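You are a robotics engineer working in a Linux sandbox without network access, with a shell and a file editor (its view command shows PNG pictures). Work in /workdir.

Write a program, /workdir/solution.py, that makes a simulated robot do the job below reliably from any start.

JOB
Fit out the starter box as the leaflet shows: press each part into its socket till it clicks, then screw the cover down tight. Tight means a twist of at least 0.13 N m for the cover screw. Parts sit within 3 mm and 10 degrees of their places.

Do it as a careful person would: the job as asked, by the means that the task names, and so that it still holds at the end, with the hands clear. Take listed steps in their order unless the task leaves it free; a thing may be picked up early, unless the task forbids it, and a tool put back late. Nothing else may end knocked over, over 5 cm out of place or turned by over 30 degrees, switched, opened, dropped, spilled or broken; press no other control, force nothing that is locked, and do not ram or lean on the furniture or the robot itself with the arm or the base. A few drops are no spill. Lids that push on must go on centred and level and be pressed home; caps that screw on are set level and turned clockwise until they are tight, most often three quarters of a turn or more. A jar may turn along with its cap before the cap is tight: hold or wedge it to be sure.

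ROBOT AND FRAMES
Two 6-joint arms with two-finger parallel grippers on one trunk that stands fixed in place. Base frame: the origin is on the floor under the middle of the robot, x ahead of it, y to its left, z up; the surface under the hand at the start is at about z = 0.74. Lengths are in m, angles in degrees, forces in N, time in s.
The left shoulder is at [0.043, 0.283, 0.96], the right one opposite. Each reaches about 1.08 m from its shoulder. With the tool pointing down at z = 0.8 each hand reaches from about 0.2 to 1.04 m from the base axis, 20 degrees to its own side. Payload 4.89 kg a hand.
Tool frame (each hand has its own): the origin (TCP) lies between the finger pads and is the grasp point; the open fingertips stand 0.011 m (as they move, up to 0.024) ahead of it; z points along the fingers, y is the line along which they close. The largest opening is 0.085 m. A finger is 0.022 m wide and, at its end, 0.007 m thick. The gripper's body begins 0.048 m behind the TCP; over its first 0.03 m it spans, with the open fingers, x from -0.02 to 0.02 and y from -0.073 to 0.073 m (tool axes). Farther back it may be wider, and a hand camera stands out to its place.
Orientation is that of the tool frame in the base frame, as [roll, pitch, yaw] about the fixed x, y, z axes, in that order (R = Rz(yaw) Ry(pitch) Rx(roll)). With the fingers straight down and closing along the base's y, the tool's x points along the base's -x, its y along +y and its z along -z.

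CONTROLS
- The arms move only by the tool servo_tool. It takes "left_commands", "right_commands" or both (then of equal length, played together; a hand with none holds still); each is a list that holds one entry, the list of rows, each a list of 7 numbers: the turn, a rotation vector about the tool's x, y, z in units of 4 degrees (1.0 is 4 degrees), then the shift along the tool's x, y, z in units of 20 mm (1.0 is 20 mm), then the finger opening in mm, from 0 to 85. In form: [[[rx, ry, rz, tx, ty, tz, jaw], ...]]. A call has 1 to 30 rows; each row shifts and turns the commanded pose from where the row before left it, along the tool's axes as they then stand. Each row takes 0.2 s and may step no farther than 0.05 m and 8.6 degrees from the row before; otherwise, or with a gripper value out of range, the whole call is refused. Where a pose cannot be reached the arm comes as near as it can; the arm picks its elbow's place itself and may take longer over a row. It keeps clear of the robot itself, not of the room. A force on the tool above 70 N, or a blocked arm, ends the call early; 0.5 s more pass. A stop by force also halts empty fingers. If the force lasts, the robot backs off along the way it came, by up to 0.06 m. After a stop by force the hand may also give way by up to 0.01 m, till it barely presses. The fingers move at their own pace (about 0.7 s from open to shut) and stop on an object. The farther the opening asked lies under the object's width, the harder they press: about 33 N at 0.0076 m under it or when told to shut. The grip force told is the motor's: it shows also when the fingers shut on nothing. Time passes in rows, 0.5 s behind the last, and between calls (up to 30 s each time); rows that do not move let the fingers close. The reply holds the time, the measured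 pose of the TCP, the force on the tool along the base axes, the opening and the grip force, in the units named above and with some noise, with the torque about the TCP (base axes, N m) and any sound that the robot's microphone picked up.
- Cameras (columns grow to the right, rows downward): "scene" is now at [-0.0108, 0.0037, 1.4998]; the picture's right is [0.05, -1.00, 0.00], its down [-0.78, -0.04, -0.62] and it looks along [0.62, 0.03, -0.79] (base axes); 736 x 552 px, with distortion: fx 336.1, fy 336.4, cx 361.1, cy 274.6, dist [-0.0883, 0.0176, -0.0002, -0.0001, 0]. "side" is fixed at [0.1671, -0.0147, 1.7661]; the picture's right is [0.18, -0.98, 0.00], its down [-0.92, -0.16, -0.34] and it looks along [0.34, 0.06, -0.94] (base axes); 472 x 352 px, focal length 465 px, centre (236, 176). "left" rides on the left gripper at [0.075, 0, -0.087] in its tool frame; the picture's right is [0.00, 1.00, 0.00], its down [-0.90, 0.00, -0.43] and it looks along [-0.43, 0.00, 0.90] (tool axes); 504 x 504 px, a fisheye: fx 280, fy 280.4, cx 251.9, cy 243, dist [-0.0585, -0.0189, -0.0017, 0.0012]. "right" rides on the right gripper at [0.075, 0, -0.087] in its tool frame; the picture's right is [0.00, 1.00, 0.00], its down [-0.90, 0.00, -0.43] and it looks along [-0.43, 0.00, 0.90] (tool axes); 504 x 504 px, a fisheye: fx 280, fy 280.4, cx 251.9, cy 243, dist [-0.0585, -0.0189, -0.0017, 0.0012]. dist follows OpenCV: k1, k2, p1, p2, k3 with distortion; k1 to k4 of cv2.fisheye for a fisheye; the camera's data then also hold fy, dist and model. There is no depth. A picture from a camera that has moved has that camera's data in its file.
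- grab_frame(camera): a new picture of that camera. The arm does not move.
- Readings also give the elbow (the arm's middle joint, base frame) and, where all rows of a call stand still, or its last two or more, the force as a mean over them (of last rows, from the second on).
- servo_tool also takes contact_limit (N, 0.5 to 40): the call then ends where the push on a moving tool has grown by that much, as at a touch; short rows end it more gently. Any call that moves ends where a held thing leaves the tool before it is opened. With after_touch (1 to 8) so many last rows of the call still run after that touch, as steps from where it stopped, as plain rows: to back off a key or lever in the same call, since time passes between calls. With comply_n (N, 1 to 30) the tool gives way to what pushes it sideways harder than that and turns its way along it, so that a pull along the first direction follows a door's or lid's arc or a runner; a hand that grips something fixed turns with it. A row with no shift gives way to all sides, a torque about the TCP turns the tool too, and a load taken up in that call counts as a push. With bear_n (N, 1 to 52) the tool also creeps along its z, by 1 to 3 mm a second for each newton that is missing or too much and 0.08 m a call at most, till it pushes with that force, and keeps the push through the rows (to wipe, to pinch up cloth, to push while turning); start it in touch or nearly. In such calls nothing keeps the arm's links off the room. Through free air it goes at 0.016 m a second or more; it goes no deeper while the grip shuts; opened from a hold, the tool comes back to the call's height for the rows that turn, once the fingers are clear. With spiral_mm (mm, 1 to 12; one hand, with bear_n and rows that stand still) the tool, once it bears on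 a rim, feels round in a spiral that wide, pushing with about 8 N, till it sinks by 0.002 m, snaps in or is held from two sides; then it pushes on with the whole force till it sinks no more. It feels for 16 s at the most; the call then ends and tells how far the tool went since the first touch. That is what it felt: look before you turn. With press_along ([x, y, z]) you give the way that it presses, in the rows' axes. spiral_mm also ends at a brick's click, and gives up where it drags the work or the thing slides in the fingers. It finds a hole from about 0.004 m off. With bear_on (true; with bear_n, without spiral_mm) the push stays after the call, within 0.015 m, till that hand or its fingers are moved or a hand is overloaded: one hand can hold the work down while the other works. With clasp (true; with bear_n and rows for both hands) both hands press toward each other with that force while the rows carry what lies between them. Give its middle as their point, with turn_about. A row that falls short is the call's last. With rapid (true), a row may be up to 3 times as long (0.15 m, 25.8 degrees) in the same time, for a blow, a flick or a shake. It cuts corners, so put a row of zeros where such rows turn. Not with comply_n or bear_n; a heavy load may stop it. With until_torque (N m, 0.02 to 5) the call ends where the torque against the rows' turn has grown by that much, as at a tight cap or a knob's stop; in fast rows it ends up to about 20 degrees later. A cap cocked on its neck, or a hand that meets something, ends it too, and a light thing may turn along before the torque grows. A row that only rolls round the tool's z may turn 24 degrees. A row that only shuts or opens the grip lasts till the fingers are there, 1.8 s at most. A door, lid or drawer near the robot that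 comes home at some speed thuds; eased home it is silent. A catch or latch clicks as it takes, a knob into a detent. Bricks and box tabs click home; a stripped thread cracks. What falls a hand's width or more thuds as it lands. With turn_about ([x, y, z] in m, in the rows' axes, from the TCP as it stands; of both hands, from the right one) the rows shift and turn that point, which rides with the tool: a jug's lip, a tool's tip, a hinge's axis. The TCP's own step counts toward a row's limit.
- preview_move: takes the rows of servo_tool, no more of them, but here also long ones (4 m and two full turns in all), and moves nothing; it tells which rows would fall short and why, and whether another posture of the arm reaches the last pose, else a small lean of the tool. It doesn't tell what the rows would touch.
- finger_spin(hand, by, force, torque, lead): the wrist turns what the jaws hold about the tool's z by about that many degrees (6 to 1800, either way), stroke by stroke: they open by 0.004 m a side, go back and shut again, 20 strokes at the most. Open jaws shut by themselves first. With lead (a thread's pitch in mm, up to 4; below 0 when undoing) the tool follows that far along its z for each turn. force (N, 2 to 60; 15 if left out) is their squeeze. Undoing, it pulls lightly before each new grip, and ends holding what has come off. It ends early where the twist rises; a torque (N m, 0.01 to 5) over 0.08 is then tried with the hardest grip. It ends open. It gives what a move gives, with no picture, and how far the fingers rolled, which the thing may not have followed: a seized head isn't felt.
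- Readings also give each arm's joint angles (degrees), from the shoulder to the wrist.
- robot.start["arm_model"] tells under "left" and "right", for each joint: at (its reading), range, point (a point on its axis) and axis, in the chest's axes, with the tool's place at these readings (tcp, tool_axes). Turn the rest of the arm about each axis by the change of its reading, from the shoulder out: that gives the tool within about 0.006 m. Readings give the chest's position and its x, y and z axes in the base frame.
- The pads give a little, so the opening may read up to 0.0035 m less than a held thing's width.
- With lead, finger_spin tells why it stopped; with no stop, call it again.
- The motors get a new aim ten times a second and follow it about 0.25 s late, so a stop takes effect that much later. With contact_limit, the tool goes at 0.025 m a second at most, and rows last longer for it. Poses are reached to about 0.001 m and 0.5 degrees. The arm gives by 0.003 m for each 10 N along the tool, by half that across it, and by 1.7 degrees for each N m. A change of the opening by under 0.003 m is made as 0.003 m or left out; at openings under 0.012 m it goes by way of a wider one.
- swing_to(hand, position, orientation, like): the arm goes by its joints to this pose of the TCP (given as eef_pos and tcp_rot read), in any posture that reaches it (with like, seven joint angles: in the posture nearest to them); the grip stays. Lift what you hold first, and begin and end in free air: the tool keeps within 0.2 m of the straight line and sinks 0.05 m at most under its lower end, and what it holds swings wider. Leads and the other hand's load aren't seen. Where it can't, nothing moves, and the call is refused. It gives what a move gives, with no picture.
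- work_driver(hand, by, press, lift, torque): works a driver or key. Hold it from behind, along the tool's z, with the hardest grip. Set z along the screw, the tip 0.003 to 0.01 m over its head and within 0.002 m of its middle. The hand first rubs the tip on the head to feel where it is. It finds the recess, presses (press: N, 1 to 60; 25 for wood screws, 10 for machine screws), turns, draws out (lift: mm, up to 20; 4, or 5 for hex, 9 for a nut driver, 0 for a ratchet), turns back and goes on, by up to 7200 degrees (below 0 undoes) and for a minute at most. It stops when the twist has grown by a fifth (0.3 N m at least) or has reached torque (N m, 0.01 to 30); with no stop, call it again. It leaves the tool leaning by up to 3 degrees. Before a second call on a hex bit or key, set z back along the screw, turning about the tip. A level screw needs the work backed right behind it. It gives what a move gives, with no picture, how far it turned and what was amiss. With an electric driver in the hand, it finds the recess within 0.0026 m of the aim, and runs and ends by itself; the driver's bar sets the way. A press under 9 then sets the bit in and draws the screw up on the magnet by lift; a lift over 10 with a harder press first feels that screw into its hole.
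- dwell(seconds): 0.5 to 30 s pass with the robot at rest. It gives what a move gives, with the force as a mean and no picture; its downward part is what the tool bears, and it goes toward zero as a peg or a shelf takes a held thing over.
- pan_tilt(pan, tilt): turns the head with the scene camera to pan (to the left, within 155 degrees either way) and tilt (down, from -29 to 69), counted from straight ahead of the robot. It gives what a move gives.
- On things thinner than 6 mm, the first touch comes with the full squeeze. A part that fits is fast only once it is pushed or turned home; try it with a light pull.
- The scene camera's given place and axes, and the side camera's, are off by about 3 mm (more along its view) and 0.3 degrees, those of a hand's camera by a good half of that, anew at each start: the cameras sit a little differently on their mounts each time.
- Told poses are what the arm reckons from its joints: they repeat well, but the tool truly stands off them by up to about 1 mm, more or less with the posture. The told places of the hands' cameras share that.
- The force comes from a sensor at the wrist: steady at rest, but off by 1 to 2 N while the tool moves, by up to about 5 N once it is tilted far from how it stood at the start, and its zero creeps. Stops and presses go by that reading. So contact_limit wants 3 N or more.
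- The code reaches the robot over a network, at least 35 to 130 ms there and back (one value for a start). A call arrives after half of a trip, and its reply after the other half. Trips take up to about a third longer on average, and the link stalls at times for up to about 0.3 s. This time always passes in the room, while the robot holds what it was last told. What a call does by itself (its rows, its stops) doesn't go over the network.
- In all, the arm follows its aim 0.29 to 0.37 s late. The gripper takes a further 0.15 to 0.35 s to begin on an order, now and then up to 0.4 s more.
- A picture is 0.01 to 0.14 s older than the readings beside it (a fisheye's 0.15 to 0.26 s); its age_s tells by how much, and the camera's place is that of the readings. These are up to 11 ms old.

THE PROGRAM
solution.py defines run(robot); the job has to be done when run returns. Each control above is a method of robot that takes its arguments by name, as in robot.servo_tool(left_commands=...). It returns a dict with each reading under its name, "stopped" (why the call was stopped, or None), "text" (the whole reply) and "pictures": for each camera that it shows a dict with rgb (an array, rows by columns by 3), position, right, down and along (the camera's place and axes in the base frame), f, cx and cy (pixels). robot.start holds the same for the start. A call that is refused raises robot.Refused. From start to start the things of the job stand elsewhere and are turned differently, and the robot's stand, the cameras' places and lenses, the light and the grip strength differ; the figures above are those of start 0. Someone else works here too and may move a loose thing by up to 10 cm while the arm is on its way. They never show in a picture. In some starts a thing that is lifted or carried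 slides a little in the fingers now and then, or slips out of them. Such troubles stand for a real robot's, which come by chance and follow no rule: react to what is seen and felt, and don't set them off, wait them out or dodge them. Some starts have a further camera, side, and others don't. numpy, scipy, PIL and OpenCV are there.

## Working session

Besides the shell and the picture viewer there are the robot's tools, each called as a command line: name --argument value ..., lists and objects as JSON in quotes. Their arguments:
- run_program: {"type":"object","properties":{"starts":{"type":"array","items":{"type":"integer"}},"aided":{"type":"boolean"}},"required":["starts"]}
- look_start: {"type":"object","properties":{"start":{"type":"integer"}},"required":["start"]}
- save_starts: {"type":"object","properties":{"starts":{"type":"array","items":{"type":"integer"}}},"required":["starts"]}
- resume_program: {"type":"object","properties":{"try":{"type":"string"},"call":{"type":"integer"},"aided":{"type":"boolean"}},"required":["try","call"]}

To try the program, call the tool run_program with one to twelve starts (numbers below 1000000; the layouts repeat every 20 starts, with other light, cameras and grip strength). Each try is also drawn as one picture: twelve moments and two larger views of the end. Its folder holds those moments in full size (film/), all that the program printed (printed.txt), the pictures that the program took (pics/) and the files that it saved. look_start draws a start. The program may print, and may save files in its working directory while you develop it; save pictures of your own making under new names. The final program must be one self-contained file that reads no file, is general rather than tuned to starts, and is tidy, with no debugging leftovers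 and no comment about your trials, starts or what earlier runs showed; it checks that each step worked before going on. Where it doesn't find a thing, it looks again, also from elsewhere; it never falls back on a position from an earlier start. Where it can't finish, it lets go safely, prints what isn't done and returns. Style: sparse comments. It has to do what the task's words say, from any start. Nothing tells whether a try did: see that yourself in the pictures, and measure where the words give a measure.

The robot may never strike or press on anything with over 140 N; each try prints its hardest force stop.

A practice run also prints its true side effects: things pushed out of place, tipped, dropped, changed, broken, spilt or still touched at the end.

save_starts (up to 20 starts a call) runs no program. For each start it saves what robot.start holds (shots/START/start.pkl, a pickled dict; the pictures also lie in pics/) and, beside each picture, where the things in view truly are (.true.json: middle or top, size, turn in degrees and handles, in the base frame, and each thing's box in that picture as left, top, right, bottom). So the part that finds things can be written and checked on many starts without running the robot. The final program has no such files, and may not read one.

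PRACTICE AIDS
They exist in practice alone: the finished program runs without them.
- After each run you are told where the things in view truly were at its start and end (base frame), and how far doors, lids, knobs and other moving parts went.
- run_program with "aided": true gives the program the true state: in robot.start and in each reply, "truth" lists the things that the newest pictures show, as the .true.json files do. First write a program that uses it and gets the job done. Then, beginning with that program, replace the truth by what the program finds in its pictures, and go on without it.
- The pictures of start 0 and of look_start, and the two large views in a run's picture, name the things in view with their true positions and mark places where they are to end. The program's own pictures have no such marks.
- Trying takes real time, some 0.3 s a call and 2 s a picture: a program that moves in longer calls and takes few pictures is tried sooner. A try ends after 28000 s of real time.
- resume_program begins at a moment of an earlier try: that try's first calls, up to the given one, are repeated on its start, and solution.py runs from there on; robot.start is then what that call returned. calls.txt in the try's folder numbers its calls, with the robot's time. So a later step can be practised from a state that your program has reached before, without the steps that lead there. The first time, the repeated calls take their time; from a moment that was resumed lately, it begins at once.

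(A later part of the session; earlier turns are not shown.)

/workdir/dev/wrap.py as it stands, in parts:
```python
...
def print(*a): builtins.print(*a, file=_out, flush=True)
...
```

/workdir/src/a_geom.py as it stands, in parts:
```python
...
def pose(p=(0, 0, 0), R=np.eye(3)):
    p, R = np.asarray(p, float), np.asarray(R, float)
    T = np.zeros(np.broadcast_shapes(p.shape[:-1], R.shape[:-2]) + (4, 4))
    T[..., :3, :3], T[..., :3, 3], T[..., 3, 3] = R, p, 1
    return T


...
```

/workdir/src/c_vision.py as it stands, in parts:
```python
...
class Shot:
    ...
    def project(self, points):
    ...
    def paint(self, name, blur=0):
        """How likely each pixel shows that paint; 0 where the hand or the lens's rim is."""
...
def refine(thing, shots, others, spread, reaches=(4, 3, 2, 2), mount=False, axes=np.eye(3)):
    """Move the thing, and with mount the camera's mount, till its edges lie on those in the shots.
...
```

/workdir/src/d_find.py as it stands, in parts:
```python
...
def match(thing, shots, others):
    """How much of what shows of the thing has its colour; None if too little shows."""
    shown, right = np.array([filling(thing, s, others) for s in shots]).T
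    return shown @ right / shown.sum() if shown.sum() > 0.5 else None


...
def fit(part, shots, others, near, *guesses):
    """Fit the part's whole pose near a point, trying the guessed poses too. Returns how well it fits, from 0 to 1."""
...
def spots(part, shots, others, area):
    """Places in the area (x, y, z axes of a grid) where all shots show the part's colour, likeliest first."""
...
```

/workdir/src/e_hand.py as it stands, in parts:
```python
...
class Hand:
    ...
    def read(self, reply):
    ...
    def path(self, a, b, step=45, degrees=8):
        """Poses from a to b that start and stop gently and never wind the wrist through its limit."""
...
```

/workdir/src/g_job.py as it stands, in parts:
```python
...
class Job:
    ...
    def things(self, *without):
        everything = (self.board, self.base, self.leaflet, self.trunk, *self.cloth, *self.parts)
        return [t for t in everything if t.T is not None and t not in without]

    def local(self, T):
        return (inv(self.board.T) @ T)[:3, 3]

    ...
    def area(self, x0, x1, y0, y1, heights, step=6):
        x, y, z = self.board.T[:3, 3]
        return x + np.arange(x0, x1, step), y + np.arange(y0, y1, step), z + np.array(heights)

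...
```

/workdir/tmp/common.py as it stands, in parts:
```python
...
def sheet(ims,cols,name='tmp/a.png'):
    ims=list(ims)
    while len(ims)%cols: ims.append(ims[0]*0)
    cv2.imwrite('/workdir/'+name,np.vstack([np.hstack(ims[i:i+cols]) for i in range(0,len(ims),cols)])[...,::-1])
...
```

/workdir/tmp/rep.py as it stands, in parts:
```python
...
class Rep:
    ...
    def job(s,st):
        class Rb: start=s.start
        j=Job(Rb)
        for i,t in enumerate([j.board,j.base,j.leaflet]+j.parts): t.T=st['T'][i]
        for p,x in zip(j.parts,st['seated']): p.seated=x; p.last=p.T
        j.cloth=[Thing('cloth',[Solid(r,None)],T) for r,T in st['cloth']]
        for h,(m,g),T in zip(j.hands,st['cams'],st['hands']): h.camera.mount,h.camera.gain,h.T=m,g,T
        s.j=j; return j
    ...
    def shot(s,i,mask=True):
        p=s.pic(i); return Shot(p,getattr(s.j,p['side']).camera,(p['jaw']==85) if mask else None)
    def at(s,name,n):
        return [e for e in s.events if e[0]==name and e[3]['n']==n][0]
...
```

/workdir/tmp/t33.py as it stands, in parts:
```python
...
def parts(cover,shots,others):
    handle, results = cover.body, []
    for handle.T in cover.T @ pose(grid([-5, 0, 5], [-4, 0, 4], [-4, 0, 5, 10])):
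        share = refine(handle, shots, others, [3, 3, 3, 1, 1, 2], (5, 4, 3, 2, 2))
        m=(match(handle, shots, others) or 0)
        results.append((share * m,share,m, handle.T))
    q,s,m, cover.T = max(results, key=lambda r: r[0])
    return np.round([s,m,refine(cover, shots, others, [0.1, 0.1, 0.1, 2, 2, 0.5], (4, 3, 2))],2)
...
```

run_program --starts '[121,122,123,124,125]'

```text
start 121: the program ran to its end; ended at 2399 s after 844 calls; force stops 0; side effects: none; picture: runs/039_start121/film.png
truly, at the start (base frame, m): starter cover middle [0.57, 0.29, 0.798], turned 0.0 degrees; start capacitor middle [0.652, -0.206, 0.774], turned 87.0 degrees; air switch middle [0.646, -0.341, 0.755], turned 68.0 degrees; start relay middle [0.704, -0.262, 0.761], turned 0.0 degrees; surge module middle [0.665, -0.051, 0.766], turned 18.0 degrees; overload breaker middle [0.578, -0.342, 0.748], turned 165.0 degrees; red jumper middle [0.454, -0.157, 0.764], turned -156.0 degrees; yellow jumper middle [0.424, -0.113, 0.747], turned -137.0 degrees; green jumper middle [0.396, -0.206, 0.75], turned 17.0 degrees; cartridge fuse middle [0.57, -0.217, 0.768], turned 0.0 degrees; cartridge fuse middle [0.57, -0.271, 0.768], turned 0.0 degrees; cover screw middle [0.498, 0.192, 0.772], turned -90.0 degrees; cover screw middle [0.498, -0.11, 0.772], turned -90.0 degrees; shop towel middle [0.646, -0.483, 0.756], its own corners [[0.672, -0.504, 0.741], [0.706, -0.416, 0.772], [0.666, -0.375, 0.741], [0.547, -0.589, 0.741]], 27% lying open; starter base middle [0.545, 0.045, 0.793], turned -90.0 degrees; starter kit board middle [0.57, 0.045, 0.755], turned -90.0 degrees
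truly, at the end (base frame, m): starter cover middle [0.545, 0.045, 0.812], turned 90.0 degrees; start capacitor middle [0.575, 0.109, 0.795], turned 82.0 degrees; air switch middle [0.569, 0.055, 0.783], turned -91.0 degrees; start relay middle [0.573, 0.007, 0.787], turned -90.0 degrees; surge module middle [0.575, -0.029, 0.79], turned 90.0 degrees; overload breaker middle [0.512, -0.032, 0.788], turned -90.0 degrees; red jumper middle [0.511, 0.055, 0.781], turned -90.0 degrees; yellow jumper middle [0.511, 0.027, 0.781], turned 90.0 degrees; green jumper middle [0.511, -0.001, 0.781], turned 90.0 degrees; cartridge fuse middle [0.501, 0.103, 0.78], turned 90.0 degrees; cartridge fuse middle [0.53, 0.103, 0.78], turned -90.0 degrees; cover screw middle [0.545, 0.143, 0.834], turned -109.0 degrees; cover screw middle [0.545, -0.053, 0.834], turned -3.0 degrees; crumpled work shirt middle [0.629, 0.532, 0.786], its own corners (two of the hem, then the upper outer ends) [[0.586, 0.433, 0.742], [0.605, 0.465, 0.741], [0.669, 0.435, 0.771], [0.655, 0.436, 0.744]], the middle of its top edge [0.65, 0.59, 0.819], 13% lying open; shop towel middle [0.646, -0.483, 0.756], its own corners [[0.672, -0.504, 0.741], [0.706, -0.416, 0.772], [0.666, -0.375, 0.741], [0.547, -0.589, 0.741]], 27% lying open
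fuse: it slipped out of the fingers
All parts are in and the cover is screwed down.

start 122: the program ran to its end; ended at 2337 s after 819 calls; force stops 0; side effects: none; picture: runs/039_start122/film.png
truly, at the start (base frame, m): starter cover middle [0.62, 0.24, 0.798], turned 0.0 degrees; start capacitor middle [0.606, -0.378, 0.757], turned 180.0 degrees; air switch middle [0.695, -0.211, 0.771], turned -127.0 degrees; start relay middle [0.727, -0.394, 0.751], turned 135.0 degrees; surge module middle [0.68, -0.309, 0.766], turned 121.0 degrees; overload breaker middle [0.778, -0.239, 0.748], turned 84.0 degrees; red jumper middle [0.455, -0.353, 0.747], turned 156.0 degrees; yellow jumper middle [0.543, -0.323, 0.764], turned -123.0 degrees; green jumper middle [0.587, -0.223, 0.764], turned -44.0 degrees; cartridge fuse middle [0.62, -0.267, 0.768], turned 0.0 degrees; cartridge fuse middle [0.62, -0.321, 0.768], turned 0.0 degrees; cover screw middle [0.548, 0.142, 0.772], turned -90.0 degrees; cover screw middle [0.548, -0.16, 0.772], turned -90.0 degrees; starter base middle [0.595, -0.005, 0.793], turned -90.0 degrees; starter kit board middle [0.62, -0.005, 0.755], turned -90.0 degrees; shop towel middle [0.696, -0.532, 0.756], its own corners [[0.722, -0.554, 0.741], [0.756, -0.465, 0.772], [0.716, -0.425, 0.741], [0.598, -0.639, 0.741]], 27% lying open
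truly, at the end (base frame, m): starter cover middle [0.596, -0.005, 0.812], turned -90.0 degrees; start capacitor middle [0.625, 0.059, 0.795], turned 85.0 degrees; air switch middle [0.618, 0.005, 0.783], turned -90.0 degrees; start relay middle [0.623, -0.043, 0.787], turned -90.0 degrees; surge module middle [0.625, -0.078, 0.79], turned 90.0 degrees; overload breaker middle [0.562, -0.082, 0.788], turned 89.0 degrees; red jumper middle [0.561, 0.005, 0.781], turned -90.0 degrees; yellow jumper middle [0.561, -0.023, 0.781], turned 90.0 degrees; green jumper middle [0.561, -0.051, 0.781], turned 91.0 degrees; cartridge fuse middle [0.551, 0.053, 0.78], turned 90.0 degrees; cartridge fuse middle [0.58, 0.053, 0.78], turned -90.0 degrees; cover screw middle [0.595, 0.093, 0.834], turned -13.0 degrees; cover screw middle [0.595, -0.103, 0.834], turned 22.0 degrees; crumpled work shirt middle [0.679, 0.482, 0.786], its own corners (two of the hem, then the upper outer ends) [[0.636, 0.384, 0.742], [0.654, 0.415, 0.741], [0.718, 0.385, 0.771], [0.704, 0.386, 0.744]], the middle of its top edge [0.7, 0.54, 0.819], 13% lying open
fuse: it slipped out of the fingers
fuse: it slipped out of the fingers
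red jumper: it has been moved
surge module: it slipped out of the fingers
All parts are in and the cover is screwed down.

start 123: the program ran to its end; ended at 2119 s after 702 calls; force stops 0; side effects: none; picture: runs/039_start123/film.png
truly, at the start (base frame, m): starter cover middle [0.57, 0.39, 0.798], turned 0.0 degrees; start capacitor middle [0.68, -0.223, 0.757], turned -78.0 degrees; air switch middle [0.656, -0.038, 0.771], turned -34.0 degrees; start relay middle [0.554, -0.254, 0.751], turned 55.0 degrees; surge module middle [0.68, 0.1, 0.766], turned -26.0 degrees; overload breaker middle [0.681, -0.107, 0.765], turned 5.0 degrees; red jumper middle [0.538, -0.022, 0.764], turned 15.0 degrees; yellow jumper middle [0.433, -0.115, 0.747], turned -160.0 degrees; green jumper middle [0.429, -0.214, 0.752], turned -172.0 degrees; cartridge fuse middle [0.57, -0.117, 0.768], turned 0.0 degrees; cartridge fuse middle [0.57, -0.171, 0.768], turned 0.0 degrees; cover screw middle [0.498, 0.292, 0.772], turned -90.0 degrees; cover screw middle [0.498, -0.01, 0.772], turned -90.0 degrees; starter box leaflet middle [0.825, 0.185, 0.873], turned -92.0 degrees; shop towel middle [0.646, -0.383, 0.756], its own corners [[0.672, -0.404, 0.741], [0.706, -0.316, 0.772], [0.666, -0.275, 0.741], [0.547, -0.489, 0.741]], 27% lying open; starter base middle [0.545, 0.145, 0.793], turned -90.0 degrees
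truly, at the end (base frame, m): starter cover middle [0.545, 0.145, 0.812], turned 90.0 degrees; start capacitor middle [0.575, 0.209, 0.795], turned -50.0 degrees; air switch middle [0.569, 0.155, 0.784], turned -91.0 degrees; start relay middle [0.573, 0.107, 0.787], turned -90.0 degrees; surge module middle [0.575, 0.071, 0.79], turned 90.0 degrees; overload breaker middle [0.512, 0.068, 0.788], turned -90.0 degrees; red jumper middle [0.511, 0.155, 0.781], turned -90.0 degrees; yellow jumper middle [0.511, 0.127, 0.781], turned 89.0 degrees; green jumper middle [0.511, 0.099, 0.781], turned -90.0 degrees; cartridge fuse middle [0.501, 0.203, 0.78], turned -90.0 degrees; cartridge fuse middle [0.53, 0.203, 0.78], turned 90.0 degrees; cover screw middle [0.545, 0.243, 0.834], turned -176.0 degrees; cover screw middle [0.545, 0.047, 0.834], turned -148.0 degrees; shop towel middle [0.646, -0.383, 0.756], its own corners [[0.672, -0.404, 0.741], [0.706, -0.316, 0.772], [0.666, -0.275, 0.741], [0.547, -0.489, 0.741]], 27% lying open; crumpled work shirt middle [0.629, 0.632, 0.786], its own corners (two of the hem, then the upper outer ends) [[0.586, 0.533, 0.742], [0.605, 0.565, 0.741], [0.669, 0.535, 0.771], [0.655, 0.536, 0.744]], the middle of its top edge [0.65, 0.69, 0.819], 13% lying open; starter base middle [0.545, 0.145, 0.793], turned -90.0 degrees
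All parts are in and the cover is screwed down.

start 124: the program ran to its end; ended at 2107 s after 739 calls; force stops 0; side effects: none; picture: runs/039_start124/film.png
truly, at the start (base frame, m): starter cover middle [0.67, 0.34, 0.798], turned 0.0 degrees; start capacitor middle [0.77, 0.116, 0.774], turned -163.0 degrees; air switch middle [0.683, -0.102, 0.771], turned -167.0 degrees; start relay middle [0.803, -0.269, 0.751], turned -45.0 degrees; surge module middle [0.753, -0.268, 0.758], turned -90.0 degrees; overload breaker middle [0.748, -0.007, 0.765], turned 172.0 degrees; red jumper middle [0.51, -0.094, 0.747], turned -130.0 degrees; yellow jumper middle [0.557, -0.157, 0.764], turned 127.0 degrees; green jumper middle [0.51, -0.04, 0.747], turned 38.0 degrees; cartridge fuse middle [0.67, -0.167, 0.768], turned 0.0 degrees; cartridge fuse middle [0.67, -0.221, 0.768], turned 0.0 degrees; cover screw middle [0.598, 0.242, 0.772], turned -90.0 degrees; cover screw middle [0.598, -0.06, 0.772], turned -90.0 degrees; shop towel middle [0.746, -0.433, 0.756], its own corners [[0.772, -0.454, 0.741], [0.806, -0.366, 0.772], [0.766, -0.325, 0.741], [0.647, -0.539, 0.741]], 27% lying open; starter base middle [0.645, 0.095, 0.793], turned -90.0 degrees; starter kit board middle [0.67, 0.095, 0.755], turned -90.0 degrees
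truly, at the end (base frame, m): starter cover middle [0.645, 0.096, 0.812], turned 90.0 degrees; start capacitor middle [0.674, 0.16, 0.795], turned -148.0 degrees; air switch middle [0.668, 0.106, 0.784], turned -89.0 degrees; start relay middle [0.672, 0.058, 0.787], turned -90.0 degrees; surge module middle [0.674, 0.022, 0.79], turned -90.0 degrees; overload breaker middle [0.611, 0.018, 0.789], turned 90.0 degrees; red jumper middle [0.61, 0.106, 0.781], turned 90.0 degrees; yellow jumper middle [0.61, 0.078, 0.781], turned -90.0 degrees; green jumper middle [0.61, 0.05, 0.781], turned -90.0 degrees; cartridge fuse middle [0.6, 0.154, 0.78], turned -90.0 degrees; cartridge fuse middle [0.629, 0.154, 0.78], turned -90.0 degrees; cover screw middle [0.644, 0.194, 0.834], turned 43.0 degrees; cover screw middle [0.644, -0.002, 0.834], turned -171.0 degrees
All parts are in and the cover is screwed down.

start 125: the program ran to its end; ended at 2111 s after 722 calls; force stops 0; side effects: none; picture: runs/039_start125/film.png
truly, at the start (base frame, m): starter cover middle [0.62, 0.24, 0.798], turned 0.0 degrees; start capacitor middle [0.715, -0.105, 0.774], turned -150.0 degrees; air switch middle [0.716, -0.303, 0.771], turned -7.0 degrees; start relay middle [0.735, -0.379, 0.751], turned 152.0 degrees; surge module middle [0.776, -0.252, 0.749], turned 15.0 degrees; overload breaker middle [0.721, -0.011, 0.765], turned 148.0 degrees; red jumper middle [0.536, -0.374, 0.752], turned -5.0 degrees; yellow jumper middle [0.569, -0.383, 0.752], turned -127.0 degrees; green jumper middle [0.549, -0.234, 0.764], turned 119.0 degrees; cartridge fuse middle [0.62, -0.267, 0.768], turned 0.0 degrees; cartridge fuse middle [0.62, -0.321, 0.768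], turned 0.0 degrees; cover screw middle [0.548, 0.142, 0.772], turned -90.0 degrees; cover screw middle [0.548, -0.16, 0.772], turned -90.0 degrees; shop towel middle [0.696, -0.532, 0.756], its own corners [[0.722, -0.554, 0.741], [0.756, -0.465, 0.772], [0.716, -0.425, 0.741], [0.598, -0.639, 0.741]], 27% lying open; starter base middle [0.595, -0.005, 0.793], turned -90.0 degrees; starter kit board middle [0.62, -0.005, 0.755], turned -90.0 degrees
truly, at the end (base frame, m): starter cover middle [0.595, -0.005, 0.812], turned 90.0 degrees; start capacitor middle [0.625, 0.059, 0.795], turned -113.0 degrees; air switch middle [0.619, 0.005, 0.784], turned -91.0 degrees; start relay middle [0.623, -0.042, 0.788], turned -90.0 degrees; surge module middle [0.625, -0.079, 0.79], turned 90.0 degrees; overload breaker middle [0.562, -0.082, 0.788], turned -90.0 degrees; red jumper middle [0.561, 0.005, 0.781], turned 90.0 degrees; yellow jumper middle [0.561, -0.023, 0.781], turned 90.0 degrees; green jumper middle [0.561, -0.051, 0.781], turned -90.0 degrees; cartridge fuse middle [0.551, 0.053, 0.78], turned -90.0 degrees; cartridge fuse middle [0.58, 0.053, 0.78], turned -90.0 degrees; cover screw middle [0.595, 0.093, 0.834], turned -19.0 degrees; cover screw middle [0.595, -0.103, 0.834], turned -32.0 degrees; crumpled work shirt middle [0.679, 0.482, 0.786], its own corners (two of the hem, then the upper outer ends) [[0.636, 0.384, 0.742], [0.654, 0.415, 0.741], [0.718, 0.385, 0.771], [0.704, 0.386, 0.744]], the middle of its top edge [0.7, 0.54, 0.819], 13% lying open
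All parts are in and the cover is screwed down.
```

```bash
cd /workdir; ls runs/038_start120/pics | wc -l; ls runs/038_start120/pics | head -5; ls runs/038_start116/pics | wc -l; cat > tmp/strip.py <<'E'
import glob, cv2, numpy as np, os, sys
d,a,b,st=sys.argv[1],int(sys.argv[2]),int(sys.argv[3]),int(sys.argv[4])
times={int(l.split()[0]):l.split()[1] for l in open(d+'/calls.txt') if l[0].isdigit()}
ps=sorted(glob.glob(d+'/pics/*.png'), key=lambda p:int(os.path.basename(p).split('_')[0]))
print(len(ps))
rows=[]
for i,p in list(enumerate(ps))[a:b:st]:
    im=cv2.imread(p); im=cv2.resize(im[0:330,50:454],(202,165),interpolation=cv2.INTER_AREA)
    cv2.putText(im,'%d %s'%(i,os.path.basename(p)[:-4]),(3,14),0,0.45,(0,255,255),1); rows.append(im)
rows+= [rows[0]*0]*(-len(rows)%8)
cv2.imwrite('tmp/a.png',np.vstack([np.hstack(rows[i:i+8]) for i in range(0,len(rows),8)]))
E
python tmp/strip.py runs/038_start120 50 300 3
```

```text
550
000_left.json
000_left.png
000_right.json
000_right.png
000_scene.json
324
275
```

View /workdir/tmp/a.png

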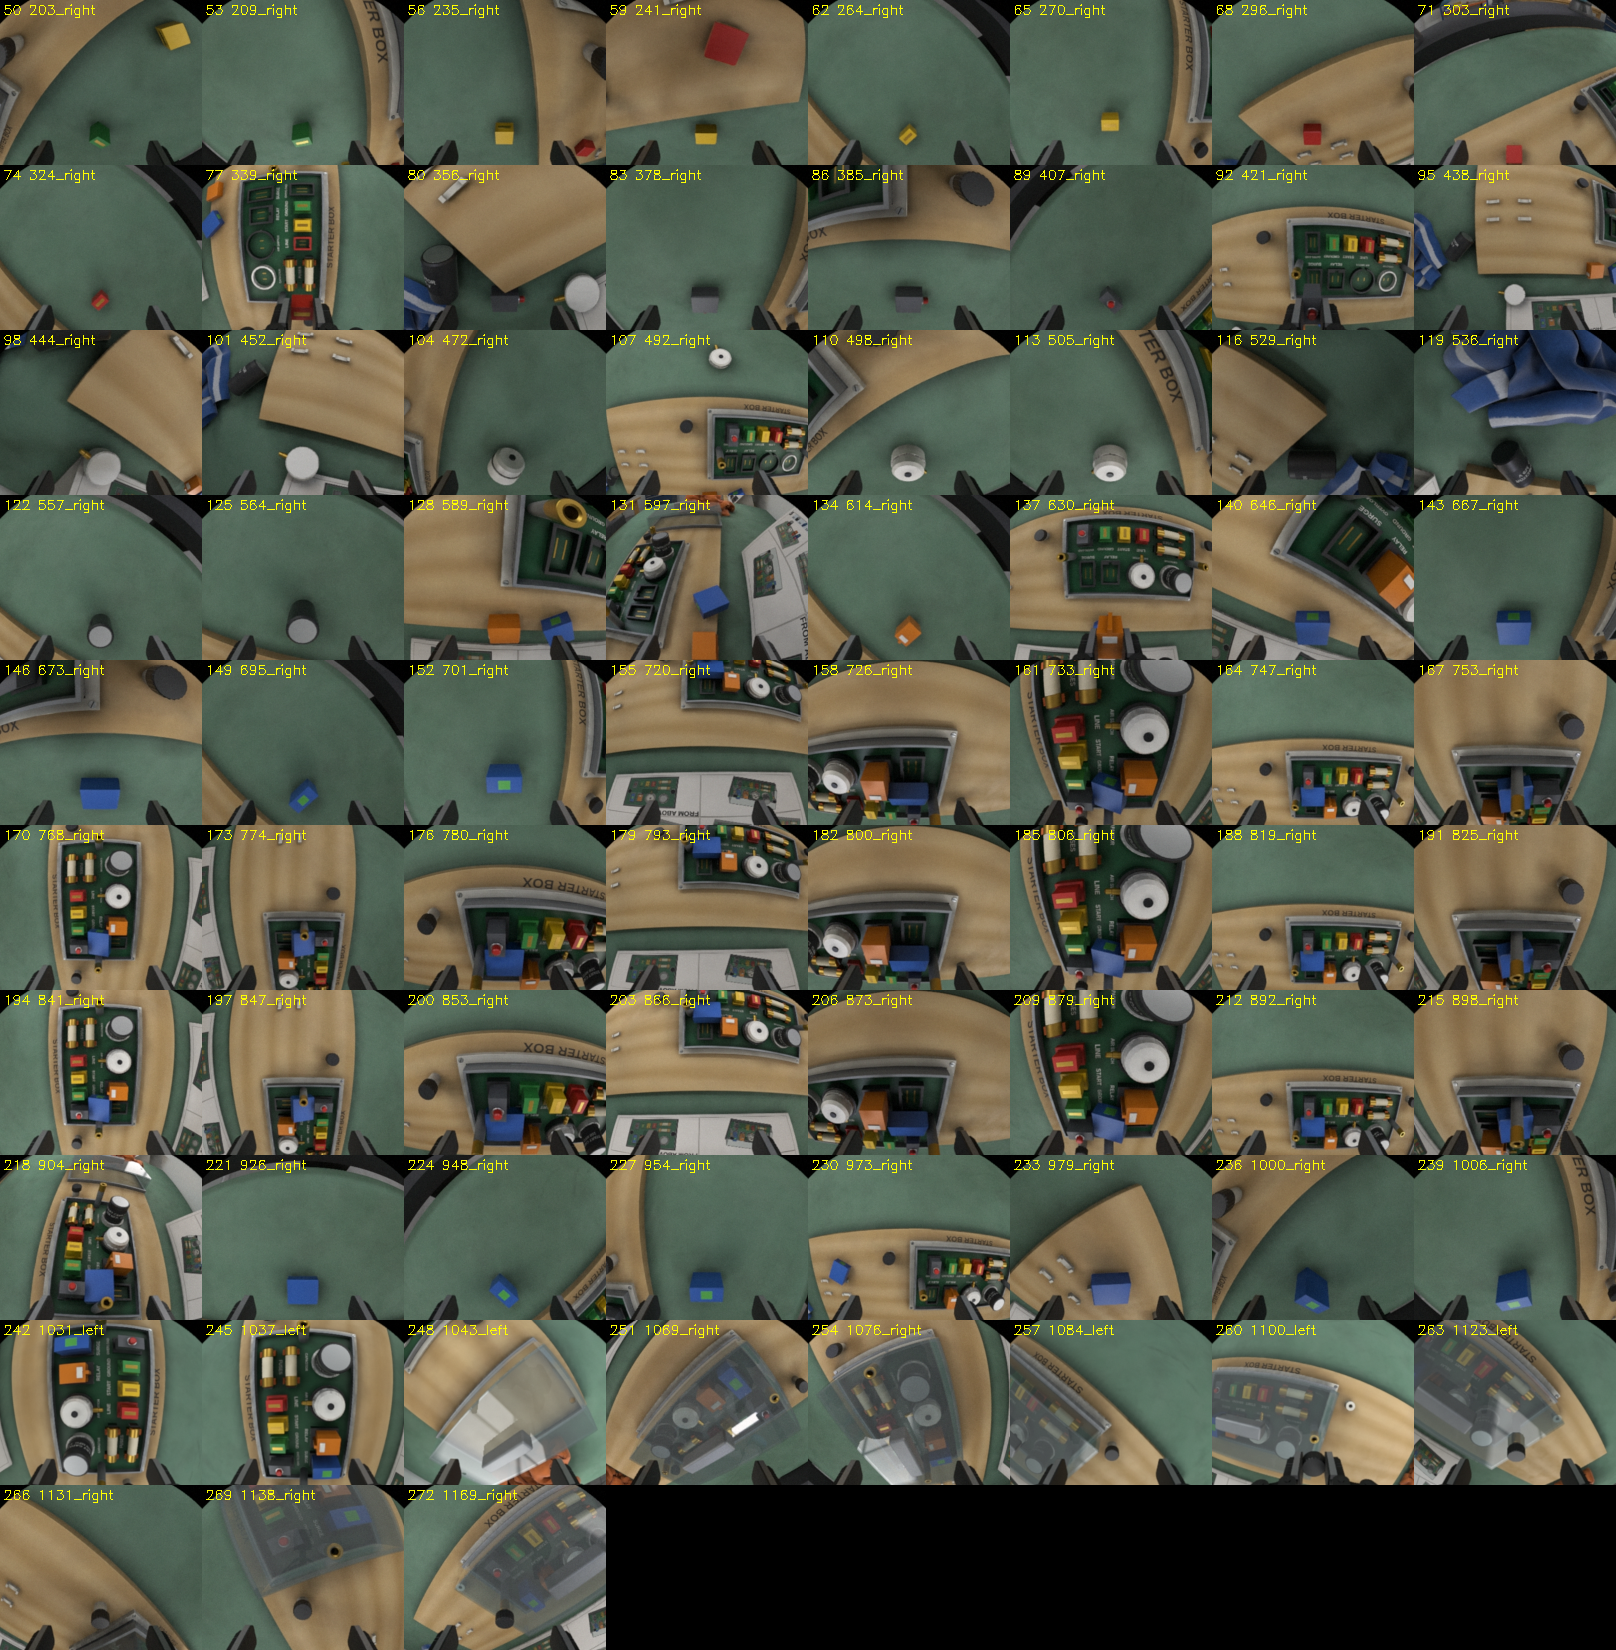

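```bash
cd /workdir && cat > tmp/strip2.py <<'E'
import glob, cv2, numpy as np, os, sys
d=sys.argv[1]; idx=[int(x) for x in sys.argv[2].split(',')]
ps=sorted(glob.glob(d+'/pics/*.png'), key=lambda p:int(os.path.basename(p).split('_')[0]))
rows=[]
for i in idx:
    p=ps[i]
    im=cv2.imread(p); im=cv2.resize(im[140:380,130:370],(360,360),interpolation=cv2.INTER_CUBIC)
    im=np.clip(im*1.5,0,255).astype(np.uint8)
    cv2.putText(im,'%d %s'%(i,os.path.basename(p)[:-4]),(3,14),0,0.5,(0,255,255),1); rows.append(im)
rows+= [rows[0]*0]*(-len(rows)%4)
cv2.imwrite('tmp/a.png',np.vstack([np.hstack(rows[i:i+4]) for i in range(0,len(rows),4)]))
E
python tmp/strip2.py runs/038_start120 158,159,160,161,166,167,168,169,174,175,176,177,214,215,216,217; sed -n 715,915p runs/038_start120/calls.txt | awk '{printf "%s:%s:%s ", $1,$2,substr($4,1,1)}'
```

```text
715:1964.2:g 716:1966.8:s 717:1967.0:g 718:1971.8:s 719:1971.9:g 720:1978.7:s 721:1978.8:g 722:1984.1:s 723:1984.2:g 724:1989.5:s 725:1989.6:g 726:1994.4:s 727:1994.5:g 728:2015.1:s 729:2017.3:s 730:2018.7:s 731:2021.1:s 732:2024.7:s 733:2026.1:s 734:2028.1:s 735:2030.7:s 736:2030.8:g 737:2035.7:s 738:2035.8:g 739:2038.4:s 740:2038.5:g 741:2043.4:s 742:2043.5:g 743:2049.7:s 744:2049.8:g 745:2055.1:s 746:2055.2:g 747:2060.4:s 748:2060.5:g 749:2065.4:s 750:2065.5:g 751:2085.1:s 752:2086.9:s 753:2088.3:s 754:2090.6:s 755:2094.2:s 756:2095.6:s 757:2097.6:s 758:2100.8:s 759:2100.9:g 760:2105.8:s 761:2105.9:g 762:2108.5:s 763:2108.6:g 764:2113.4:s 765:2113.6:g 766:2120.9:s 767:2121.0:g 768:2126.3:s 769:2126.4:g 770:2131.6:s 771:2131.8:g 772:2136.6:s 773:2136.7:g 774:2160.0:s 775:2163.2:s 776:2165.4:s 777:2166.8:s 778:2169.1:s 779:2172.7:s 780:2174.1:s 781:2176.1:s 782:2182.9:s 783:2185.9:s 784:2186.0:g 785:2190.8:s 786:2191.0:g 787:2193.6:s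 788:2193.7:g 789:2198.6:s 790:2198.7:g 791:2205.2:s 792:2205.3:g 793:2210.6:s 794:2210.7:g 795:2216.0:s 796:2216.1:g 797:2220.9:s 798:2221.1:g 799:2243.0:s 800:2245.0:s 801:2246.4:s 802:2248.7:s 803:2252.4:s 804:2253.8:s 805:2255.6:s 806:2257.2:s 807:2257.3:g 808:2262.1:s 809:2262.2:g 810:2264.9:s 811:2265.0:g 812:2269.8:s 813:2270.0:g 814:2276.5:s 815:2276.6:g 816:2281.9:s 817:2282.0:g 818:2287.3:s 819:2287.4:g 820:2292.2:s 821:2292.4:g 822:2310.2:s 823:2311.9:s 824:2313.3:s 825:2315.6:s 826:2319.3:s 827:2320.7:s 828:2322.5:s 829:2325.1:s 830:2325.2:g 831:2330.0:s 832:2330.2:g 833:2332.8:s 834:2332.9:g 835:2337.8:s 836:2337.9:g 837:2344.4:s 838:2344.6:g 839:2349.8:s 840:2350.0:g 841:2355.2:s 842:2355.3:g 843:2360.2:s 844:2360.3:g 845:2373.8:s 846:2373.9:g 847:2375.6:s 848:2377.0:s 849:2378.4:s 850:2379.8:s 851:2381.2:s 852:2385.0:s 853:2386.6:s 854:2388.2:s 855:2395.1:s 856:2401.9:s 857:2404.6:s 858:2408.6:s 859:2410.2:s 860:2411.6:s 861:2413.2:s 862:2418.9:s 863:2419.0:g 864:2422.8:s 865:2422.9:g 866:2429.0:s 867:2429.2:g 868:2434.2:s 869:2434.3:g 870:2438.5:s 871:2445.3:s 872:2447.9:s 873:2449.3:s 874:2450.7:s 875:2452.1:s 876:2453.5:s 877:2457.1:s 878:2459.6:s 879:2461.2:s 880:2468.1:s 881:2473.3:s 882:2477.2:s 883:2478.7:s 884:2480.1:s 885:2481.5:s 886:2486.7:s 887:2486.8:g 888:2490.9:s 889:2491.0:g 890:2495.9:s 891:2496.0:g 892:2501.0:s 893:2501.2:g 894:2505.9:s 895:2506.1:g 896:2507.7:s 897:2509.1:s 898:2510.5:s 899:2511.9:s 900:2513.3:s 901:2517.2:s 902:2519.2:s 903:2520.8:s 904:2527.7:s 905:2531.0:s 906:2532.5:s 907:2534.5:s 908:2536.5:s 909:2536.6:g 910:2541.4:s 911:2541.6:g 912:2544.2:s 913:2544.3:g 914:2549.2:s 915:2549.3:g 
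```

View /workdir/tmp/a.png

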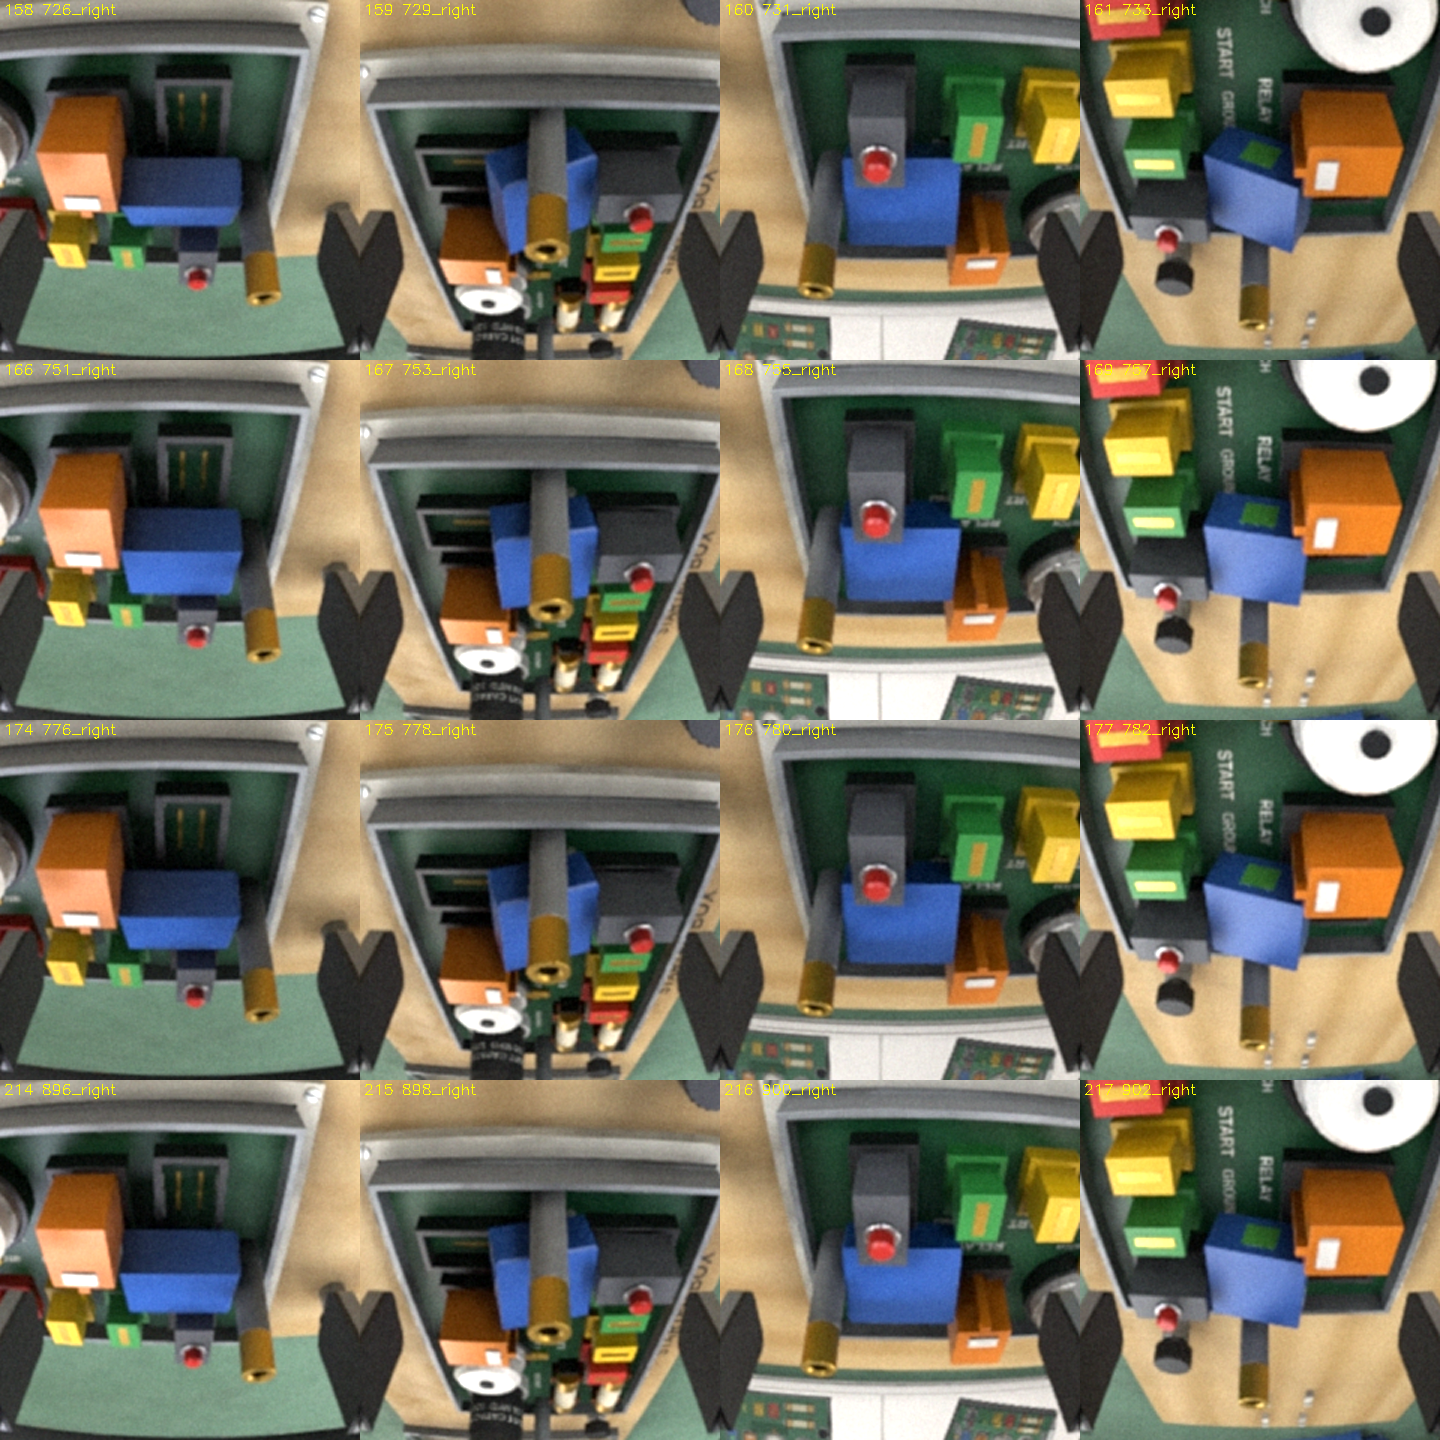

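```bash
cd /workdir && cp solution.py tmp/final_v1.py && rm -rf src_v4 && cp -r src src_v4 && cat tmp/rep.py tmp/common.py | head -90; grep -n -B6 -A8 "identify capacitor n. False" runs/035_start41/log.txt | cut -c1-170 | head -40; grep -c "identify capacitor n. False" runs/03[345]*/log.txt
```

```text
import os; os.environ['MODS']='abcdefg'
exec(open('/workdir/tmp/common.py').read())
class Rep:
    def __init__(s,run):
        s.pics,s.events,s.start=pickle.load(open('/workdir/runs/%s/log.pkl'%run,'rb'))
    def job(s,st):
        class Rb: start=s.start
        j=Job(Rb)
        for i,t in enumerate([j.board,j.base,j.leaflet]+j.parts): t.T=st['T'][i]
        for p,x in zip(j.parts,st['seated']): p.seated=x; p.last=p.T
        j.cloth=[Thing('cloth',[Solid(r,None)],T) for r,T in st['cloth']]
        for h,(m,g),T in zip(j.hands,st['cams'],st['hands']): h.camera.mount,h.camera.gain,h.T=m,g,T
        s.j=j; return j
    def pic(s,i):
        p=dict(s.pics[i]); p['rgb']=cv2.imdecode(p['rgb'],1); return p
    def shot(s,i,mask=True):
        p=s.pic(i); return Shot(p,getattr(s.j,p['side']).camera,(p['jaw']==85) if mask else None)
    def at(s,name,n):
        return [e for e in s.events if e[0]==name and e[3]['n']==n][0]
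tl=lambda T:np.degrees(np.arccos(np.clip(-T[2,2],-1,1)))
import pickle,sys,time,os
exec(''.join(open('/workdir/src/'+f).read() for f in sorted(os.listdir('/workdir/src')) if f[0] in os.environ.get('MODS','abcd')))
np.set_printoptions(linewidth=200,suppress=True,precision=2)
def load(k):
    A,L,S=pickle.load(open('/workdir/data/s%d.pkl'%k,'rb'))
    T={t['name']:t for p in A for t in p['truth']}
    O=np.array(T['starter base']['centre'])*1000;O[2]=757
    return A,L,S,T,O
def crop(shot,c,size,n,things=(),others=()):
    z=unit(c-shot.eye); x=unit(np.cross(z,Z+1e-3*X)); y=np.cross(z,x)
    u=(np.arange(n)-n/2+.5)*size/n
    im=np.clip(shot.colours(shot.project(c+u[None,:,None]*x+u[:,None,None]*y)),0,255).astype(np.uint8).copy()
    for t in things:
        P,_=visible_edges(t,shot,[o for o in others if o is not t])
        d=P-shot.eye; q=shot.eye+d*((c-shot.eye)@z/(d@z))[:,None]-c
        for a,b in zip(q@x,q@y): cv2.circle(im,(int((a/size*n+n/2-.5)*16),int((b/size*n+n/2-.5)*16)),12,(255,0,255),-1,cv2.LINE_AA,4)
    return im
def sheet(ims,cols,name='tmp/a.png'):
    ims=list(ims)
    while len(ims)%cols: ims.append(ims[0]*0)
    cv2.imwrite('/workdir/'+name,np.vstack([np.hstack(ims[i:i+cols]) for i in range(0,len(ims),cols)])[...,::-1])
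def label(im,s):
    return cv2.putText(np.ascontiguousarray(im),str(s),(3,14),0,0.45,(0,255,255),1)
87-      t1014 r [-175.  -107.1   22. ] F[ 1.8 -0.1  1. ] w33.2 | stopped in row 16 (right hand): TOUCH; the commanded pose no | 
88-  t1035 #93 identify capacitor n4 True q0.36 ev4.34 [-175.1 -120.2    8.8] up[-0.  0.  1.] err[-0.7  0.4 -0.8] tilt 0/0 (1s)
89-  t1035 #93 choose w34 merit 12.4 tilt 0>0 up[0. 0. 1.] hold[ 0.  0. -9.] room 6.0 6.0 (6s)
90-  t1060 #94 grip right w33.6 (0s)
91-      t1061 r [-175.6 -120.7   60.4] F[0.8 0.8 0.2] w0.0 | stopped in row 4 (right hand): the held thing left the tool; | 
92-capacitor: it slipped out of the fingers
93:  t1082 #98 identify capacitor n4 False q0.11 ev0.00 none (11s)
94-  t1115 #102 identify capacitor n4 True q0.13 ev3.99 [-175.2 -119.7   10.5] up[-0. -0.  1.] err[ 0.3 -0.1  0.9] tilt 0/0 (16s)
95-  t1150 #106 identify capacitor n4 True q0.40 ev4.21 [-175.3 -119.7    8.9] up[ 0. -0.  1.] err[ 0.2 -0.1 -0.7] tilt 0/0 (2s)
96-  t1150 #106 choose w34 merit 13.1 tilt 0>0 up[0. 0. 1.] hold[-2.1  2.1 -9. ] room 6.0 4.9 (8s)
97-  t1175 #107 grip right w33.6 (0s)
98-  t1182 #108 follow_base [ 0.1 -0.3  0. ] tilt 0.0 | ['[ 69.7  39.7 132.5] up[-0.  0.  1.] err[-0.7  0.  -1.1] tilt 0/0'] (0s)
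99-      t1192 r [27.9 64.7 58.5] F[0.7 0.3 0.9] w33.6 | stopped in row 11 (right hand): TOUCH; the commanded pose no | 
100-  t1192 #108 bring_in high 7.0 (1s)
101-      t1200 r [27.  63.6 51.6] F[ 0.9  1.2 -3.8] w33.6 | stopped in row 6 (right hand): it sank and bears again, or i | snap
runs/033_start29/log.txt:0
runs/033_start30/log.txt:0
runs/033_start31/log.txt:0
runs/033_start32/log.txt:0
runs/033_start35/log.txt:0
runs/034_start36/log.txt:0
runs/034_start37/log.txt:0
runs/034_start38/log.txt:0
runs/034_start39/log.txt:0
runs/034_start40/log.txt:0
runs/035_start41/log.txt:1
runs/035_start42/log.txt:0
runs/035_start43/log.txt:0
runs/035_start44/log.txt:0
runs/035_start45/log.txt:1
```

```bash
cd /workdir && cat > tmp/capq.py <<'E'
exec(open('/workdir/tmp/rep.py').read())
ims=[]
for run,n in (('035_start41',98),('035_start45',91)):
    r=Rep(run); e=r.at('identify',n); j=r.job(e[2]); p=j.parts[7]
    true=[x for x in r.events if x[0]=='identify' and x[1]==[7] and x[3]['n']>n and x[3]['T'][10] is not None][1][3]['T'][10]
    shots=[r.shot(i) for i in range(n-4,n)]; others=j.things(p); x,y,_=j.local(true)
    print(run,j.local(true),true[2,:3])
    sp=spots(p,shots,others,j.area(x-190,x+190,y-190,y+190,range(-9,100,9)))
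    for s in sp: print('  ',j.local(pose(s)), '%.0f'%np.linalg.norm(s-true[:3,3]), '%.2f'%fit(p,shots,others,s))
    q=fit(p,shots,others,true[:3,3],true); print('true fit',q,j.local(p.T))
    p.body.T=true; print(refine(p.body,shots,others,[3,3,3,6,6,6]),match(p.body,shots,others))
    for s in shots:
        im=np.clip(s.rgb*s.camera.gain,0,255).astype(np.uint8).copy()
        for u in s.project(np.array(sp)): cv2.circle(im,tuple(int(a) for a in u),4,(255,0,255),1)
        ims.append(cv2.resize(im,(380,380)))
    for s in shots: ims.append(cv2.resize(np.dstack([np.uint8(255*s.paint('black'))]*3),(380,380)))
sheet(ims,4)
E
python tmp/capq.py
```

```text
035_start41 [-175.29 -119.74    8.9 ] [ 0. -0.  1.]
   [-329.17 -106.1    81.  ] 170 0.30
   [ -59.12 -153.8    45.  ] 126 0.08
   [-329.31   25.9    81.  ] 224 0.28
   [-329.28   -4.1    90.  ] 209 0.28
   [-329.22  -58.1    99.  ] 189 0.13
   [-329.  -262.1   81. ] 222 0.13
   [-329.13 -142.1    72.  ] 168 0.13
   [-329.03 -232.1    99.  ] 211 0.13
   [ -65.13 -141.81   81.  ] 133 0.07
   [-329.1 -172.1   99. ] 186 0.13
   [-317.14 -136.08   99.  ] 169 0.12
   [-329.05 -214.1    72.  ] 191 0.12
   [-329.2  -76.1   72. ] 172 0.23
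   [-311.19  -88.08   99.  ] 166 0.30
   [-329.24  -40.1    72.  ] 184 0.13
   [-311.25  -28.08   99.  ] 187 0.13
true fit 0.18191062120606014 [-175.37 -119.29    3.41]
0.5984502945521321 0.1883155882696917
035_start45 [-171.03 -123.33    8.7 ] [-0. -0.  1.]
   [ -55.3  -157.24   45.  ] 126 0.08
   [-355.21 -102.71   81.  ] 199 0.11
   [-361.25 -126.7    99.  ] 211 0.14
   [-343.03   -0.74   99.  ] 230 0.17
   [-325.14  -66.77   99.  ] 187 0.06
   [ -67.28 -145.21   90.  ] 134 0.03
   [-343.44 -234.73   99.  ] 224 0.10
   [-343.36 -192.73   99.  ] 207 0.10
   [-343.09  -36.74   99.  ] 213 0.07
   [-361.01   11.3    72.  ] 241 0.18
   [-361.47 -252.7    72.  ] 239 0.24
   [-361.06  -18.7    81.  ] 229 0.10
   [-361.4 -210.7   81. ] 222 0.19
   [-343.3  -156.73   99.  ] 197 0.13
   [-349.13  -60.72   81.  ] 202 0.09
   [-361.28 -144.7    72.  ] 202 0.16
true fit 0.3582745001950519 [-171.02 -123.1     9.54]
0.8555339284274672 0.16932527698895156
```

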